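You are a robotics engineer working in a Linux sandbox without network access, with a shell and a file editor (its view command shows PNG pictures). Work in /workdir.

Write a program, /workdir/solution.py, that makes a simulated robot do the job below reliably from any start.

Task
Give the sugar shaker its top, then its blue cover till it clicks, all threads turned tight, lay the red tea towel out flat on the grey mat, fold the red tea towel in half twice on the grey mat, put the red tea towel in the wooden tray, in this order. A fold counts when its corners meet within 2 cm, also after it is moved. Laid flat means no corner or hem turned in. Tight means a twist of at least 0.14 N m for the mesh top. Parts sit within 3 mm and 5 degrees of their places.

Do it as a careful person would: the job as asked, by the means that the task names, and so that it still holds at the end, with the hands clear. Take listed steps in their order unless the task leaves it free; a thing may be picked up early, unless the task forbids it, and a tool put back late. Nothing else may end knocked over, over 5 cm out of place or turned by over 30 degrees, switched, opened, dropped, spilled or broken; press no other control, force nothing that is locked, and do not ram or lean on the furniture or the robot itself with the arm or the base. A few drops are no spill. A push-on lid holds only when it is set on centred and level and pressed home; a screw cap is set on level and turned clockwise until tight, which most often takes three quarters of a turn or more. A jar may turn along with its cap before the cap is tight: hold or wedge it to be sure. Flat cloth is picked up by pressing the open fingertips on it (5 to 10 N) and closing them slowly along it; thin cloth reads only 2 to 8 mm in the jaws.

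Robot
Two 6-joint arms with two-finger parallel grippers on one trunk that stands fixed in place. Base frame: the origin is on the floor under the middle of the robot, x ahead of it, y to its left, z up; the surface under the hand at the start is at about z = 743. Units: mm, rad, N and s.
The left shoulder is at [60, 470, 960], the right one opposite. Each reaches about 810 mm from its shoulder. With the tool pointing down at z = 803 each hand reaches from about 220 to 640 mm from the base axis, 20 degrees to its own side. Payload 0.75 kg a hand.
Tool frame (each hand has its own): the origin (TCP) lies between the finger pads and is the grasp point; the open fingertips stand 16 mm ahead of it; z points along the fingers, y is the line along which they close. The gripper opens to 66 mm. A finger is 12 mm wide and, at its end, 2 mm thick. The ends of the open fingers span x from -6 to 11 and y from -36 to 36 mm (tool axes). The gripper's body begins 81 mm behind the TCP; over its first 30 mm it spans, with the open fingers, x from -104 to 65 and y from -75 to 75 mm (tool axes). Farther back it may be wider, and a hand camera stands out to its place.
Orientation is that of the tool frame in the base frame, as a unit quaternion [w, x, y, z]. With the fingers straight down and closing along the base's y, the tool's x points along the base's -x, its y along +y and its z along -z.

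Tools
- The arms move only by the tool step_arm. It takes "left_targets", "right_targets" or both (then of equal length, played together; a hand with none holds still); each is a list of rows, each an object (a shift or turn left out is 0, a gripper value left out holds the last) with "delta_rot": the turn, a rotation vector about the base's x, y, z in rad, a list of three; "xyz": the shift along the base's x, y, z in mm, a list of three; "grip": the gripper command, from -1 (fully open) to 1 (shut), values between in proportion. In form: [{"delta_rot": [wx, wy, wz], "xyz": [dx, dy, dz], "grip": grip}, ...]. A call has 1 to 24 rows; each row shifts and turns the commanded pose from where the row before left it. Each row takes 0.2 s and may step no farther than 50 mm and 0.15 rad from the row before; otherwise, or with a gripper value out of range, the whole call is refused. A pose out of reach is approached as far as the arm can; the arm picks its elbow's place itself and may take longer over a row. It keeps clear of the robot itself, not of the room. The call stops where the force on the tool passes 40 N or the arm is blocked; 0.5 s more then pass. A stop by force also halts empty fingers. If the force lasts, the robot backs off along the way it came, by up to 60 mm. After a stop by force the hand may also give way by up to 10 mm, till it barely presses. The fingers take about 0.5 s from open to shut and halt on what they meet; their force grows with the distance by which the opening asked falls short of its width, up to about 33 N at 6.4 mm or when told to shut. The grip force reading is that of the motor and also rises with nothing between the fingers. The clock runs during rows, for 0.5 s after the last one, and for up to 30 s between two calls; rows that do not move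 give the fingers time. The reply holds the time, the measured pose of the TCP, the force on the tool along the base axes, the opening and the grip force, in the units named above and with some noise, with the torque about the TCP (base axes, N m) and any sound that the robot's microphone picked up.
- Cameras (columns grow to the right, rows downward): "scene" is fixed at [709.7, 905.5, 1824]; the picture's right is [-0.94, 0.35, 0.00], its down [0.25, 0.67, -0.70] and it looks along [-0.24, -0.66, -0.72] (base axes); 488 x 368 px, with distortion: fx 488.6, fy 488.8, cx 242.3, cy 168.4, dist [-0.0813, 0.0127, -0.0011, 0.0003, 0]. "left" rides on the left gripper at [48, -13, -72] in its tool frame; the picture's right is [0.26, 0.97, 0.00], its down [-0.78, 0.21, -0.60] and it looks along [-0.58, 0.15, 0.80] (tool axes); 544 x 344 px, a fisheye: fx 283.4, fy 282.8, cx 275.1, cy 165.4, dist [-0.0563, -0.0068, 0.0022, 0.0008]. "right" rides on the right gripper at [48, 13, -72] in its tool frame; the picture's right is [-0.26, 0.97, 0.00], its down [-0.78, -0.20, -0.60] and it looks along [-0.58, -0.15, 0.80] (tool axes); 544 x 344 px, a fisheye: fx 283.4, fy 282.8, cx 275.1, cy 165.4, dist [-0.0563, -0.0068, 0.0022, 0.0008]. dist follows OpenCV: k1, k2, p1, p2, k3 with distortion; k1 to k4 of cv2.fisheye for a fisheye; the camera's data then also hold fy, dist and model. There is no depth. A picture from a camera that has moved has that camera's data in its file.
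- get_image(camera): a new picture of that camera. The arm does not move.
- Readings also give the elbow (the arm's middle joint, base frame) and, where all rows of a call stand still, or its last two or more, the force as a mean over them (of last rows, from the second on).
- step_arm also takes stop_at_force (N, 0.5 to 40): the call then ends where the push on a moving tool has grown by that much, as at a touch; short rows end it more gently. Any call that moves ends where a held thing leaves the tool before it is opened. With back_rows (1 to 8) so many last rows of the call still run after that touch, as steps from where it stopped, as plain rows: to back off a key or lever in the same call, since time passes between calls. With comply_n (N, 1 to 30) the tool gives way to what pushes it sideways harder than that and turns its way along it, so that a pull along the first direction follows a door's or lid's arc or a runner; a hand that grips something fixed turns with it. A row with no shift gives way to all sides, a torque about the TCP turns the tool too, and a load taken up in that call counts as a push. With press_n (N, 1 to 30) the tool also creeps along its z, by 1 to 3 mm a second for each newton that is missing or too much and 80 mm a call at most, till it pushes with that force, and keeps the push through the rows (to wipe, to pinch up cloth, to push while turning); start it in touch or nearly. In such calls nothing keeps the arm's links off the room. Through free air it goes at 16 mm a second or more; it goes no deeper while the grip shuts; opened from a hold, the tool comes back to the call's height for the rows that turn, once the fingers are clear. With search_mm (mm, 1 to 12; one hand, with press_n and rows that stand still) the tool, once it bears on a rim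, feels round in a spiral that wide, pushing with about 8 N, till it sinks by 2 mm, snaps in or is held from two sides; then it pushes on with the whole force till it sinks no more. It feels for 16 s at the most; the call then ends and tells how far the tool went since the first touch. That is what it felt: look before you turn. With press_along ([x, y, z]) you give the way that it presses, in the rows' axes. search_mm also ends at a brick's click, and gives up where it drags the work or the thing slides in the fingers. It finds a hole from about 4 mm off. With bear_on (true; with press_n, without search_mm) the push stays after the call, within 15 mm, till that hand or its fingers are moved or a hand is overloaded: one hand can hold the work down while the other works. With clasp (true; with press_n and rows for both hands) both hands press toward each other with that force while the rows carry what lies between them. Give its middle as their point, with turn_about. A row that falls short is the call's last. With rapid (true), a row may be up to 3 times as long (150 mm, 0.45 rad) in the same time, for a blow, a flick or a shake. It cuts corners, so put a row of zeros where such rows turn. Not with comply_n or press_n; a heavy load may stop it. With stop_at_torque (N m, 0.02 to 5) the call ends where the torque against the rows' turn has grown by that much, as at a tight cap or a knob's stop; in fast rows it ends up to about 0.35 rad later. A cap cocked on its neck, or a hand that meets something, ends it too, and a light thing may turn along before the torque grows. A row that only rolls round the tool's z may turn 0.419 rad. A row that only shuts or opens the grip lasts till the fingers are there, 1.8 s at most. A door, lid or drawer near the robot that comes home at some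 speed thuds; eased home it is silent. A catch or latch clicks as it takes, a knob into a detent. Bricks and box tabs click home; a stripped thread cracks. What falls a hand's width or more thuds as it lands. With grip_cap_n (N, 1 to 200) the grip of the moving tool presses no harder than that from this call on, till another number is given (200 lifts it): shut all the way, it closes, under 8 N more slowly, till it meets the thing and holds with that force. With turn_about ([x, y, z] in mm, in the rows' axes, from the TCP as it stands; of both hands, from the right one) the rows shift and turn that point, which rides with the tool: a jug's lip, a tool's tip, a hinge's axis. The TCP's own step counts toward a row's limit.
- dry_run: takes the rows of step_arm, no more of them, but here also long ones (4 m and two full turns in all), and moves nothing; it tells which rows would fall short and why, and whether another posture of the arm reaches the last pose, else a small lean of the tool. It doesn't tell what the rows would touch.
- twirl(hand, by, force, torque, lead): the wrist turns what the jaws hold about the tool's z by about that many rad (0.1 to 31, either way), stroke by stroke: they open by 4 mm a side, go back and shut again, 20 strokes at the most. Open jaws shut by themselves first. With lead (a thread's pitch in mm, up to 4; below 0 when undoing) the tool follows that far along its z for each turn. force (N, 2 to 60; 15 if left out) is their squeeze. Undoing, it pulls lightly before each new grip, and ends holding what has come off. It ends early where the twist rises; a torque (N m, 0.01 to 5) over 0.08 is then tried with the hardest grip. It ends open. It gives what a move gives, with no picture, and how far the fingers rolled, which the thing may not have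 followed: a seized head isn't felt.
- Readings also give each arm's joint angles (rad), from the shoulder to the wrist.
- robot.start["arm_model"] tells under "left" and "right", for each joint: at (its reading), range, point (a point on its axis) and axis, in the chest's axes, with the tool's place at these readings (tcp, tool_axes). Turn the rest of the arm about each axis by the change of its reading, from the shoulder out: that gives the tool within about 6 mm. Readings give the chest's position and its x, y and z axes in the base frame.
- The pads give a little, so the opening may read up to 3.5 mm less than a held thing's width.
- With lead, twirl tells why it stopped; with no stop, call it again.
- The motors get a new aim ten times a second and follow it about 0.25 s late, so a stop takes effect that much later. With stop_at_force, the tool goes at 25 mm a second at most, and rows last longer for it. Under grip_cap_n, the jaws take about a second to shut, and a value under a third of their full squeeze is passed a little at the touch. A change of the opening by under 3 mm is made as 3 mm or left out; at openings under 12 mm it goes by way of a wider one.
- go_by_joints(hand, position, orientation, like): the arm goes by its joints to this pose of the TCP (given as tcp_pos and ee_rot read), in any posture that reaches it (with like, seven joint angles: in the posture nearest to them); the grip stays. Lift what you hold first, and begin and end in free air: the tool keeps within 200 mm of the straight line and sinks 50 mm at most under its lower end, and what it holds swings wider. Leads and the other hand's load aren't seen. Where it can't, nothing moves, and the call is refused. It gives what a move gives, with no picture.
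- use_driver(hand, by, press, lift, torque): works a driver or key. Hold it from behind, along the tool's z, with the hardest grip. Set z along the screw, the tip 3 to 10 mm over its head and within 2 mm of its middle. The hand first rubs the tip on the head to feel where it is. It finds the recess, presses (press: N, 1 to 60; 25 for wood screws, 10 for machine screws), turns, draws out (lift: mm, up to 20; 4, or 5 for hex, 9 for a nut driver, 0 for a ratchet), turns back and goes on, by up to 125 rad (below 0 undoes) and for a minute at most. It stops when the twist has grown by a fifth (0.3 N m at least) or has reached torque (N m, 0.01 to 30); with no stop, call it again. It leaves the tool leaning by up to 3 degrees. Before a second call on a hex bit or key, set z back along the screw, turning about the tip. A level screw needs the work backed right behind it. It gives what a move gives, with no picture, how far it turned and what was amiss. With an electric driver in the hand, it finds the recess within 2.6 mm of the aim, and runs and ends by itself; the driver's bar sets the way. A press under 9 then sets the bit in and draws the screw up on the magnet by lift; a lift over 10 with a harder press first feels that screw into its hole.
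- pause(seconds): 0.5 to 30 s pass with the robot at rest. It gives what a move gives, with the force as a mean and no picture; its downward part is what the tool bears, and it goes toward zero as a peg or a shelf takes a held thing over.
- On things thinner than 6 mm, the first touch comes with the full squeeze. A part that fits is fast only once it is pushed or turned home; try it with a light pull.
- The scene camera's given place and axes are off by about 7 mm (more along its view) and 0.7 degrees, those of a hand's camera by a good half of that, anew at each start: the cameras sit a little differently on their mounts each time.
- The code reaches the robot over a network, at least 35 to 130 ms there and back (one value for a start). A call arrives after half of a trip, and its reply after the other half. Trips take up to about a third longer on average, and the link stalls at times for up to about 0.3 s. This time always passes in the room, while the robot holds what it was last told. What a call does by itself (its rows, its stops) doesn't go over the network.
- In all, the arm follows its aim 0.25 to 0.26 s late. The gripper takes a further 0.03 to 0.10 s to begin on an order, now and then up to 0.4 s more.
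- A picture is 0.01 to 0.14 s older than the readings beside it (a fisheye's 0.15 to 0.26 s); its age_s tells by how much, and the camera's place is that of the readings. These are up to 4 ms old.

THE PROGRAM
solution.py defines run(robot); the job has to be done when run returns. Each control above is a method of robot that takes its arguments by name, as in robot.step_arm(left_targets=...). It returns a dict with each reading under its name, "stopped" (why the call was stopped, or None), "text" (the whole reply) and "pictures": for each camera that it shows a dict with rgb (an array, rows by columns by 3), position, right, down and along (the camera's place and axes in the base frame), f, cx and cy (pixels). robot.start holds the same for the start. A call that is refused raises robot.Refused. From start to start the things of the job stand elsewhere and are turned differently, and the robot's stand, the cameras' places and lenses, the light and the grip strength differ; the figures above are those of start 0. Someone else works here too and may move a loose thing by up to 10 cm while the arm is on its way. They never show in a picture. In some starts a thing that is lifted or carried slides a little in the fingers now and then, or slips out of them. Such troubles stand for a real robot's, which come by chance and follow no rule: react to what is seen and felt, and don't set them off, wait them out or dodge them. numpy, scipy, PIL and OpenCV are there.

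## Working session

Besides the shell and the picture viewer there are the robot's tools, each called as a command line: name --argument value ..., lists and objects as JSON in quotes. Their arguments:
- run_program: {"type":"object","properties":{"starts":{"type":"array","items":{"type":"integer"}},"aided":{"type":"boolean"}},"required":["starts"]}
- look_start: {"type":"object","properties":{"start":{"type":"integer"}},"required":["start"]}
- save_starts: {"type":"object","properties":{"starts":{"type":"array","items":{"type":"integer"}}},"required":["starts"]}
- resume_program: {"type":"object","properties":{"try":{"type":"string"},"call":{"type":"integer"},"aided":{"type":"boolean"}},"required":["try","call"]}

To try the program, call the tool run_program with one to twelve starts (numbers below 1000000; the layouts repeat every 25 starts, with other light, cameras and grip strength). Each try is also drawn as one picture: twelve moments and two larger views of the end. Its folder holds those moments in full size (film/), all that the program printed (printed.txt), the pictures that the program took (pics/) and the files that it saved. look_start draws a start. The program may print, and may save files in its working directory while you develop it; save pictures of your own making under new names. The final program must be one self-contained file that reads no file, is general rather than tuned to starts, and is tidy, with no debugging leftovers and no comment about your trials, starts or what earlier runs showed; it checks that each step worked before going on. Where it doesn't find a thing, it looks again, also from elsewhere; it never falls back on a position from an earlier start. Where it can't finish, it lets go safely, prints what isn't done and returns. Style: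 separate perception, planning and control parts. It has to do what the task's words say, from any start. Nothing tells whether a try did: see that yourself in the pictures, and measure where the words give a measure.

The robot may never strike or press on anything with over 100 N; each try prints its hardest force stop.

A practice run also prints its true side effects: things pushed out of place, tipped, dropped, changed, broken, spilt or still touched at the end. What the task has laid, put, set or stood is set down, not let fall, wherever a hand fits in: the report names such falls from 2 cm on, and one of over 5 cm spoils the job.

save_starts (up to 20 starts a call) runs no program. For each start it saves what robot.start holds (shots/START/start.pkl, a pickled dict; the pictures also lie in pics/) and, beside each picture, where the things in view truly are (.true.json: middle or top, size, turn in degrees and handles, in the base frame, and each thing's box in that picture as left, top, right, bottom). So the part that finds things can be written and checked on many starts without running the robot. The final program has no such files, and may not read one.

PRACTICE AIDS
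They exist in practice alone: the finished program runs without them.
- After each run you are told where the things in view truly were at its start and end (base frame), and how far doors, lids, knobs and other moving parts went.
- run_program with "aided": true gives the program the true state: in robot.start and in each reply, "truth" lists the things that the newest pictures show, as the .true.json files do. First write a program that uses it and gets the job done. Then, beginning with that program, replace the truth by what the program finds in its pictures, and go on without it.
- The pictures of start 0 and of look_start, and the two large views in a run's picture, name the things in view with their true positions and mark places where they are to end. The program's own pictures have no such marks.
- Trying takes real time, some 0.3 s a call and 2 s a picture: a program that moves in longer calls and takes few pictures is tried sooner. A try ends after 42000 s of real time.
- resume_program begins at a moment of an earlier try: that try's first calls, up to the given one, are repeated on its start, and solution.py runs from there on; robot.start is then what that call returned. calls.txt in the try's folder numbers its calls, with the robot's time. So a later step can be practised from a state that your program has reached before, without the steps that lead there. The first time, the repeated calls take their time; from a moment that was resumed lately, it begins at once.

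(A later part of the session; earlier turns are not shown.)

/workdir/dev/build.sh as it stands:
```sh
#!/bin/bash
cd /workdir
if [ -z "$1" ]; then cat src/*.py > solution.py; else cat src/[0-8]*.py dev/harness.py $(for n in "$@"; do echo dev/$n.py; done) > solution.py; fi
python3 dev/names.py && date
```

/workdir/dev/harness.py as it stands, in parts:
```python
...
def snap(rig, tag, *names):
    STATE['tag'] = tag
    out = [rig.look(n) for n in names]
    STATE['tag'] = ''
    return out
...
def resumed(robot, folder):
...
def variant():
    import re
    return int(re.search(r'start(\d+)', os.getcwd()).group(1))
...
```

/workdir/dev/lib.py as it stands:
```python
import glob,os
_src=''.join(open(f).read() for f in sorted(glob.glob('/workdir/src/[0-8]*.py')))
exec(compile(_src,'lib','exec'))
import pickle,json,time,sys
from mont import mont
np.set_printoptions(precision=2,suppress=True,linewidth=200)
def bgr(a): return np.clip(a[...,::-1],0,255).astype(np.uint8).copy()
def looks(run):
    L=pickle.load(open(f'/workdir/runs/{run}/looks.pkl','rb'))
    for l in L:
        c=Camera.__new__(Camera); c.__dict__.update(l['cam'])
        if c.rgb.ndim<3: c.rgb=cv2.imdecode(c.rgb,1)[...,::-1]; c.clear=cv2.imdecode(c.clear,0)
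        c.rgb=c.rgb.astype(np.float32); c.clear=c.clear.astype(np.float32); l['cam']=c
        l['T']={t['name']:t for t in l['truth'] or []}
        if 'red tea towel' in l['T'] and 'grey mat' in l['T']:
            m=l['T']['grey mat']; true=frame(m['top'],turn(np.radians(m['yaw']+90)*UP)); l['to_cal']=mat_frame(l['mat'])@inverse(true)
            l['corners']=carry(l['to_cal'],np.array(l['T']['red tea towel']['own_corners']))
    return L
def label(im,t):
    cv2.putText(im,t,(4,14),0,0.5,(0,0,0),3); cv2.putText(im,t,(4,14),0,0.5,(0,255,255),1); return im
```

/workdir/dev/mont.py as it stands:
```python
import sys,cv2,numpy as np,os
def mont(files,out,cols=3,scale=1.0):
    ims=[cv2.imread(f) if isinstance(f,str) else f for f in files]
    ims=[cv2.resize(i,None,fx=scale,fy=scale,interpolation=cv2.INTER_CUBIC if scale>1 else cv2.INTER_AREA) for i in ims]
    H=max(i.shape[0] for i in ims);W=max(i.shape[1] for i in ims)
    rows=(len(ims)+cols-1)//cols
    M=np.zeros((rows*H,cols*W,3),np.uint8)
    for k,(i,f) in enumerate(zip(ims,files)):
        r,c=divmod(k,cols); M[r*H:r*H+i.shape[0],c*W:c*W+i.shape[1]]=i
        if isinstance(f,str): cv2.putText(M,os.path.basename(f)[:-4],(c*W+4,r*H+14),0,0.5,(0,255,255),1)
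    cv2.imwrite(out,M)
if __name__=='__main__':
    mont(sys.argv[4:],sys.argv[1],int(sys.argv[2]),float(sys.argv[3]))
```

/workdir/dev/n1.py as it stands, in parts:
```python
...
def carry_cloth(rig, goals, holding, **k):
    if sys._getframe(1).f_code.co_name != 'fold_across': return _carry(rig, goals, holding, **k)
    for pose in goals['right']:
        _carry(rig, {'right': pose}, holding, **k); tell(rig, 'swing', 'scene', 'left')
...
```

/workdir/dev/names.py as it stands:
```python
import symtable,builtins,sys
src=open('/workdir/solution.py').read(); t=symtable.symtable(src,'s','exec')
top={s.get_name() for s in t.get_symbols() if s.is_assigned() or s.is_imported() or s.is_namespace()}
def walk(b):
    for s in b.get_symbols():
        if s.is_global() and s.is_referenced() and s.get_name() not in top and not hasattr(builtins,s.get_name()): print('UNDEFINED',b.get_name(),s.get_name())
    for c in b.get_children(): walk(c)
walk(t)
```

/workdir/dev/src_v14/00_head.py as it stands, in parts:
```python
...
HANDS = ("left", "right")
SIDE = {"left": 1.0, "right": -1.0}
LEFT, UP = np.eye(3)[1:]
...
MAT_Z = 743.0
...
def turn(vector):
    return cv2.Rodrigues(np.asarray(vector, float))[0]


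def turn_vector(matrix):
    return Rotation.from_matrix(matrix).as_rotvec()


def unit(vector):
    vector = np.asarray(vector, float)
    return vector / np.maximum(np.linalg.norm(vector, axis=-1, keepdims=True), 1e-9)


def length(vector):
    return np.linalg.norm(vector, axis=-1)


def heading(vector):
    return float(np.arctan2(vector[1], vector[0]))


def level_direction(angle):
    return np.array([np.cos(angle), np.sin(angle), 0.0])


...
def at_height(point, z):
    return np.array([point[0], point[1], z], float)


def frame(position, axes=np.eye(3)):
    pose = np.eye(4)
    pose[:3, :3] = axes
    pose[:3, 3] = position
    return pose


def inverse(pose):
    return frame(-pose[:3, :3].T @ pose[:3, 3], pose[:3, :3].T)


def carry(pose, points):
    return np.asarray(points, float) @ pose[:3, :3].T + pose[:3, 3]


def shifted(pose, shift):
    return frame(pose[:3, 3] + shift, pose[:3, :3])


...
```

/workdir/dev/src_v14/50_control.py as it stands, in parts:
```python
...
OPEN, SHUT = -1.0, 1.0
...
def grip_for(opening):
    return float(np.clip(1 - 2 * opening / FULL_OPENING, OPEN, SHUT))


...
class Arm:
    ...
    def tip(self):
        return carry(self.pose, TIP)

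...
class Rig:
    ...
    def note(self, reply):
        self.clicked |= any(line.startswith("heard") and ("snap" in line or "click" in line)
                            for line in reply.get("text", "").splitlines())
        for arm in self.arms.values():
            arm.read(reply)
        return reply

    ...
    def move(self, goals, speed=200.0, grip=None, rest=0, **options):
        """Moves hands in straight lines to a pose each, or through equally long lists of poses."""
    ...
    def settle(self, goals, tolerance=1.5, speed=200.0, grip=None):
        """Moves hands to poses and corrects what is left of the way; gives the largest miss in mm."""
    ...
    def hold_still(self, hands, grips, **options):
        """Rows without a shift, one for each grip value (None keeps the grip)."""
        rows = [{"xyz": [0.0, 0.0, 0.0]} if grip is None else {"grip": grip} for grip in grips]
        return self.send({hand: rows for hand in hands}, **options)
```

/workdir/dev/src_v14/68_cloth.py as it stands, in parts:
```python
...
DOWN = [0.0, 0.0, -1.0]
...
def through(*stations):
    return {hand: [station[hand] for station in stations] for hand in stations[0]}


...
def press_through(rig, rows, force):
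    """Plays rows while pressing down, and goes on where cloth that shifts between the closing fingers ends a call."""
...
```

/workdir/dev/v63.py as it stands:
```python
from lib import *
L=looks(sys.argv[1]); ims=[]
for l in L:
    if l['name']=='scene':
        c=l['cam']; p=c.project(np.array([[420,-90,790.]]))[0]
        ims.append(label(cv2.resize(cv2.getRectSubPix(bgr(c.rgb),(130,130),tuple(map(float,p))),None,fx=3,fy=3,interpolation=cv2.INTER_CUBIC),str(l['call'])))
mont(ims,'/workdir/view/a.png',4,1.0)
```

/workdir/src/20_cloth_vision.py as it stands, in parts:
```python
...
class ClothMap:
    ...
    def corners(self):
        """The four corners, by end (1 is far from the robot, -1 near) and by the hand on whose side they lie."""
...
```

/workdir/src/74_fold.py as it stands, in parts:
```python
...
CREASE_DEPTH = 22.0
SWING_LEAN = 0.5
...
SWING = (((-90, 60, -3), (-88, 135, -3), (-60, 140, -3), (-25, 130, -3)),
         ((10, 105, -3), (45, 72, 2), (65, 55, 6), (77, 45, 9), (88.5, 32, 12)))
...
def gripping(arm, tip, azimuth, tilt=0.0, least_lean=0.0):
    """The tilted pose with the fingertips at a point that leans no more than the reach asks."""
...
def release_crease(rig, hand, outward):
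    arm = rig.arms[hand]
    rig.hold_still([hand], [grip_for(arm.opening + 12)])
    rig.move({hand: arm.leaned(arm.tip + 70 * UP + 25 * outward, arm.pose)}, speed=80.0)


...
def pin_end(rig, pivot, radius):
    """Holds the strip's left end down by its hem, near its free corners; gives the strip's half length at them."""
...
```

```bash
cd /workdir && cat > dev/n3.py <<'EOF'
LIMIT = 1e9
def near2(rig, hand):
    c = corners(); return c[np.argsort(-SIDE[hand] * c[:, 1])[:2]]
def rel(rig, hand, tag):
    snap(rig, tag, 'scene', hand); a = rig.arms[hand]; c = corners(); o = sorted(np.argsort(-SIDE[hand] * c[:, 1])[:2])
    note('>> REL', tag, hand, 'w', a.opening, 'tip', a.tip.round(), [int(k) for k in o], (c[o] - a.tip).round().astype(int).tolist())
def shovel2(rig, arm, tip, inward, sign):
    hand, shares = arm.hand, np.linspace(0, 1, 11)
    openings, poses = 44.0 - 40.0 * shares, []
    for share, opening in zip(shares, openings):
        pose = gripping(arm, at_height(tip, MAT_Z + 1) + (37 * share - 7) * inward, heading(inward) - sign * np.pi / 2, sign * (0.2 + 0.3 * share ** 2))
        poses.append(shifted(pose, sign * opening / 2 * pose[:3, 1]))
    rig.move({hand: shifted(poses[0], 50 * UP)}, grip=grip_for(openings[0]))
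    rig.settle({hand: shifted(poses[0], 14 * UP)}, tolerance=2.0, speed=120.0)
    rig.move({hand: poses[0]}, speed=60.0)
    rig.hold_still([hand], [None] * 3, press_n=6.0, press_along=DOWN)
    rel(rig, hand, 'down')
    rows = [{"xyz": (after - before)[:3, 3].tolist(), "delta_rot": turn_vector(after[:3, :3] @ before[:3, :3].T).tolist(),
             "grip": grip_for(opening)} for before, after, opening in zip(poses, poses[1:], openings[1:])]
    press_through(rig, {hand: rows[:4]}, 6.0); rel(rig, hand, 'half')
    press_through(rig, {hand: rows[4:7]}, 6.0); rel(rig, hand, 'more')
    press_through(rig, {hand: rows[7:] + [{"xyz": [0.0, 0.0, 0.0], "grip": SHUT}] * 2}, 6.0)
    rig.hold_still([hand], [None, None]); rel(rig, hand, 'shut')
    rig.move({hand: shifted(arm.pose, 50 * UP + 20 * inward)}, speed=80.0, rest=2); rel(rig, hand, 'up')
def experiment(robot):
    rig = resumed(robot, '086_start%d' % variant())
    for hand in HANDS: release_crease(rig, hand, np.array([-1., 0, 0]))
    snap(rig, 'strip', 'scene')
    for hand in HANDS:
        c = near2(rig, hand); tip = c[np.argmax(c[:, 0])]
        inward = unit([-1, -SIDE[hand] * (0.0 if hand == 'right' else 0.7), 0])
        shovel2(rig, rig.arms[hand], tip - SIDE[hand] * LEFT * (10 if hand == 'right' else 0), inward, -SIDE[hand])
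EOF
dev/build.sh hooks hooks2 n3; cat > dev/v64.py <<'EOF'
from lib import *
L=looks(sys.argv[1]); ims=[]
for l in L:
    if l['name']!='scene':
        ims.append(label(bgr(l['cam'].rgb)[0:260,110:460].copy(),f"{l['name']} {l['tag']}"))
mont(ims,'/workdir/view/a.png',5,float(sys.argv[2]))
EOF
```

```text
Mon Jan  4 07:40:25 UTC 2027
```

resume_program --try "086_start245" --call 305 --aided true

```text
start 245: the program ran to its end; ended at 508 s after 59 calls; force stops 0; side effects: red towel is still touched; picture: runs/089_start245/film.png
truly, at the start (base frame, mm): shaker can middle [713.0, -286.0, 781.0], turned -63.0 degrees; mesh top middle [676.0, -445.0, 750.0], turned -63.0 degrees; blue cover middle [566.0, 233.0, 746.0], turned -100.0 degrees; red tea towel middle [428.0, 341.0, 762.0], its own corners [[390.0, 315.0, 742.0], [424.0, 227.0, 741.0], [496.0, 242.0, 770.0], [512.0, 443.0, 741.0]], 26% lying open; grey mat top [443.0, -60.0, 743.0], turned -90.0 degrees; linen tray top [418.0, -440.0, 745.0], turned -91.0 degrees; tea towel middle [68.0, 948.0, 913.0], its own corners [[-46.0, 781.0, 911.0], [-41.0, 783.0, 913.0], [-42.0, 790.0, 914.0], [-42.0, 794.0, 916.0]], 26% lying open; wooden tray middle [418.0, -440.0, 752.0], turned -91.0 degrees
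truly, at the end (base frame, mm): shaker can middle [708.0, -288.0, 781.0], turned -81.0 degrees; mesh top middle [708.0, -288.0, 822.0], turned 117.0 degrees; blue cover middle [708.0, -288.0, 832.0], turned 179.0 degrees; red tea towel middle [378.0, -121.0, 747.0], its own corners [[431.0, -326.0, 741.0], [402.0, -303.0, 793.0], [442.0, 83.0, 745.0], [437.0, 79.0, 744.0]], 50% lying open; grey mat top [443.0, -60.0, 743.0], turned -90.0 degrees; linen tray top [418.0, -440.0, 745.0], turned -91.0 degrees; wooden tray middle [418.0, -440.0, 752.0], turned -91.0 degrees
```

```bash
cd /workdir/dev; grep '>>\|Error' ../runs/089*/log.txt | cut -c1-200; rm -f ../view/a.png; python3 v64.py 089_start245 0.9
```

```text
[14 453s] >> REL down left w 44.3 tip [443.  82. 749.] [2, 3] [[13, 8, -4], [10, 7, -5]]
[18 456s] >> REL half left w 28.4 tip [444.  82. 748.] [2, 3] [[11, 6, -3], [9, 7, -4]]
[22 458s] >> REL more left w 14.4 tip [442.  81. 747.] [2, 3] [[5, 3, -1], [3, 4, -3]]
[27 462s] >> REL shut left w 0.0 tip [431.  73. 745.] [2, 3] [[-1, -3, 0], [-1, 0, -2]]
[30 464s] >> REL up left w 0.0 tip [413.  60. 797.] [2, 3] [[30, 26, -52], [25, 22, -53]]
[43 497s] >> REL down right w 43.6 tip [ 445. -306.  753.] [0, 1] [[4, -19, -12], [12, -16, -10]]
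[47 499s] >> REL half right w 27.0 tip [ 441. -308.  747.] [0, 1] [[6, -18, -6], [14, -15, -7]]
[51 502s] >> REL more right w 16.2 tip [ 436. -308.  748.] [0, 1] [[4, -13, -8], [10, -8, -8]]
[56 506s] >> REL shut right w 1.8 tip [ 429. -309.  749.] [0, 1] [[-11, -4, -8], [-1, -2, -9]]
[59 508s] >> REL up right w 1.8 tip [ 408. -309.  803.] [0, 1] [[27, -24, -62], [-2, -1, -10]]
```

View /workdir/view/a.png

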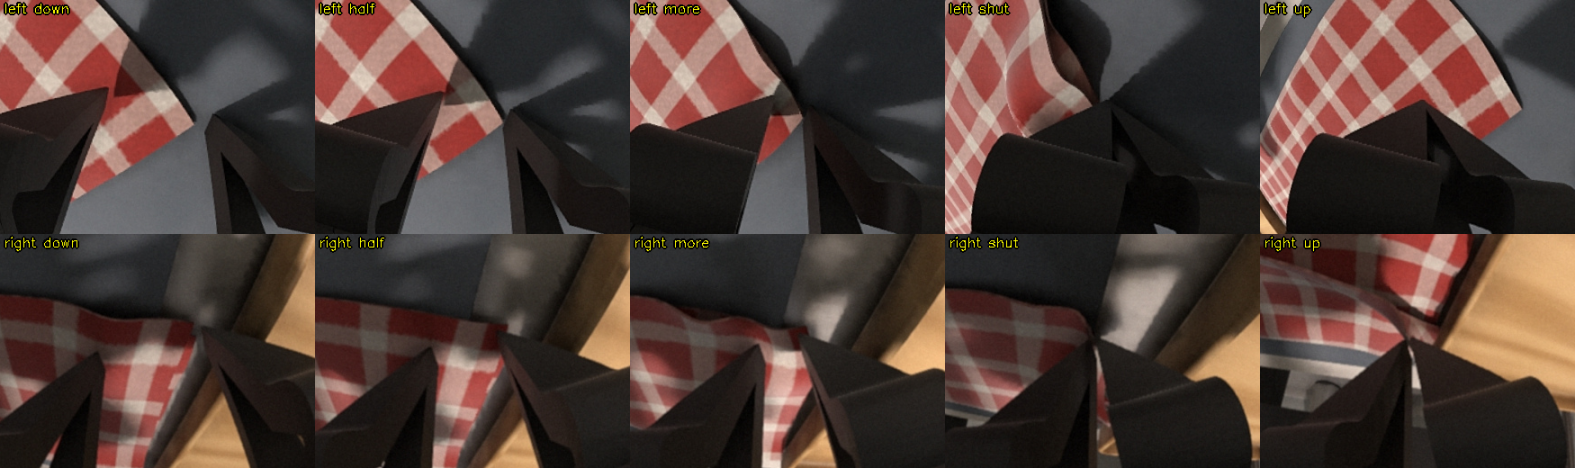

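```bash
cd /workdir && cat > dev/n4.py <<'EOF'
LIMIT = 1e9
BASE = [(-25, 130, -3), (10, 105, -3), (45, 72, 2), (65, 55, 6), (77, 45, 9)]
def swing_trials(rig, variants):
    arm = rig.arms["right"]
    start, goal = (at_height(rig.arms[hand].tip, MAT_Z) for hand in ("right", "left"))
    pivot = frame((start + goal) / 2, turn((heading(goal - start) - np.pi / 2) * UP))
    pivot = shifted(pivot, -CREASE_DEPTH * pivot[:3, 0])
    radius = length(goal - start) / 2
    release_crease(rig, "left", -pivot[:3, 0])
    radii = [radius, pin_end(rig, pivot, radius)]
    def station(angle, height, beyond, lean=0.0, yaw=0.0, tilt=0.0):
        azimuth = heading(pivot[:3, 0]) + np.radians(angle)
        side, reach = np.clip(-(angle + 40) / 45, -1, 1), np.interp(angle, (0, 75), radii) + beyond
        tip = (pivot[:3, 3] + np.sqrt(reach ** 2 - height ** 2) * level_direction(azimuth)
               + side * CREASE_DEPTH * level_direction(azimuth + np.pi / 2) + height * UP)
        return {arm.hand: gripping(arm, tip, azimuth + yaw, tilt - 0.4 * np.clip(angle / 60, 0, 1), SWING_LEAN + lean)}
    carry_cloth(rig, through(*[station(*p) for p in SWING[0][:3]]), [arm.hand], speed=110.0)
    for name, route, speed in variants:
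        try: poses = through(*[station(*p) for p in route])
        except Failure: note('>> SW', name, 'no reach'); continue
        carry_cloth(rig, poses, [arm.hand], speed=speed, rest=2)
        snap(rig, name, 'scene'); c = corners()
        F = turn(np.radians(route[-1][0] - 88.6) * UP); q = (carry(inverse(pivot), c[RIGHT]) @ F)[:, :2] - carry(inverse(pivot), c[[k for k in range(4) if k not in RIGHT]]).mean(0)[:2]
        note('>> SW', name, 'outer', q[0].round(), 'inner', q[1].round(), 'diff', (q[1] - q[0]).round())
        carry_cloth(rig, through(*[station(*p) for p in ((60, 100, -3), (20, 135, -3), (-40, 140, -3), (-88, 135, -3), (-90, 100, -3), (-88, 135, -3), (-60, 140, -3))]), [arm.hand], speed=150.0, rest=2)
def with_(route, **k):
    return [(*p, *[k.get(n, 0.0) * np.clip((p[1] - 45) / 60, 0, 1) for n in ('lean', 'yaw', 'tilt')]) for p in route]
EOF
cat > dev/n5.py <<'EOF'
RIGHT = [0, 1]
EARLY = [(-45, 125, -3), (-10, 90, -3), (25, 65, 0), (65, 48, 6), (77, 45, 9)]
LATE = [(-25, 140, -3), (5, 135, -3), (35, 110, -1), (60, 72, 4), (77, 45, 9)]
STEEP = [(-25, 130, -3), (0, 105, -3), (20, 50, 0), (45, 35, 2), (65, 35, 6), (77, 45, 9)]
VARS = [('base', BASE, 110), ('fast', BASE, 240), ('lean+', with_(BASE, lean=0.5), 110), ('early', EARLY, 110), ('late', LATE, 110), ('steep', STEEP, 110),
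        ('base', BASE, 110), ('yaw+', with_(BASE, yaw=0.6), 110), ('yaw-', with_(BASE, yaw=-0.6), 110), ('tilt-', with_(BASE, tilt=-0.5), 110), ('lean-', with_(BASE, lean=-0.4), 110), ('base', BASE, 110)]
def experiment(robot):
    swing_trials(resumed(robot, '086_start%d' % variant()), VARS)
EOF
dev/build.sh hooks hooks2 n4 n5
```

```text
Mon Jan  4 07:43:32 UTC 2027
```

resume_program --try "086_start245" --call 305 --aided true

```text
start 245: the program ran to its end; ended at 622 s after 65 calls; force stops 0; side effects: red towel is still touched; picture: runs/090_start245/film.png
truly, at the start (base frame, mm): shaker can middle [713.0, -286.0, 781.0], turned -63.0 degrees; mesh top middle [676.0, -445.0, 750.0], turned -63.0 degrees; blue cover middle [566.0, 233.0, 746.0], turned -100.0 degrees; red tea towel middle [428.0, 341.0, 762.0], its own corners [[390.0, 315.0, 742.0], [424.0, 227.0, 741.0], [496.0, 242.0, 770.0], [512.0, 443.0, 741.0]], 26% lying open; grey mat top [443.0, -60.0, 743.0], turned -90.0 degrees; linen tray top [418.0, -440.0, 745.0], turned -91.0 degrees; tea towel middle [68.0, 948.0, 913.0], its own corners [[-46.0, 781.0, 911.0], [-41.0, 783.0, 913.0], [-42.0, 790.0, 914.0], [-42.0, 794.0, 916.0]], 26% lying open; wooden tray middle [418.0, -440.0, 752.0], turned -91.0 degrees
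truly, at the end (base frame, mm): shaker can middle [708.0, -288.0, 781.0], turned -81.0 degrees; mesh top middle [708.0, -288.0, 822.0], turned 117.0 degrees; blue cover middle [708.0, -288.0, 832.0], turned 179.0 degrees; red tea towel middle [381.0, -87.0, 770.0], its own corners [[348.0, -248.0, 761.0], [387.0, -241.0, 760.0], [457.0, 95.0, 746.0], [453.0, 95.0, 744.0]], 35% lying open; grey mat top [443.0, -60.0, 743.0], turned -90.0 degrees; linen tray top [418.0, -440.0, 745.0], turned -91.0 degrees; wooden tray middle [418.0, -440.0, 752.0], turned -91.0 degrees
```

```bash
cd /workdir/dev; grep '>>\|Error' ../runs/090*/log.txt | cut -c1-200; rm -f ../view/a.png; python3 v63.py 090_start245
```

```text
[11 452s] >> < pin_end [430.  72. 751.]TRUE [[447, -325, 741], [454, -322, 743], [461, 86, 746], [457, 86, 744]] [8, 409, 4, 412] top 764.0 open 0.5 spread 412.1
[14 460s] >> SW base outer [ 0. -6.] inner [ -3. -33.] diff [ -4. -27.]
[18 474s] >> SW fast outer [-1. -0.] inner [ -5. -31.] diff [ -4. -30.]
[22 487s] >> SW lean+ outer [-2. -2.] inner [-13. -26.] diff [-12. -24.]
[26 500s] >> SW early outer [-2. -9.] inner [-14. -30.] diff [-12. -21.]
[30 514s] >> SW late outer [-2. -2.] inner [-56. -90.] diff [-54. -87.]
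[36 530s] >> SW steep outer [-13.   6.] inner [-22. -28.] diff [-10. -34.]
[40 543s] >> SW base outer [-8. -4.] inner [-32. -60.] diff [-24. -56.]
[45 558s] >> SW yaw+ outer [-6. -6.] inner [-55. -88.] diff [-49. -81.]
[50 573s] >> SW yaw- outer [ -5. -15.] inner [-40. -70.] diff [-35. -55.]
[54 586s] >> SW tilt- outer [ -6. -12.] inner [-51. -86.] diff [-45. -74.]
[59 600s] >> SW lean- outer [ -6. -11.] inner [-50. -89.] diff [-44. -78.]
[63 614s] >> SW base outer [-4. -5.] inner [-50. -86.] diff [-46. -81.]
```

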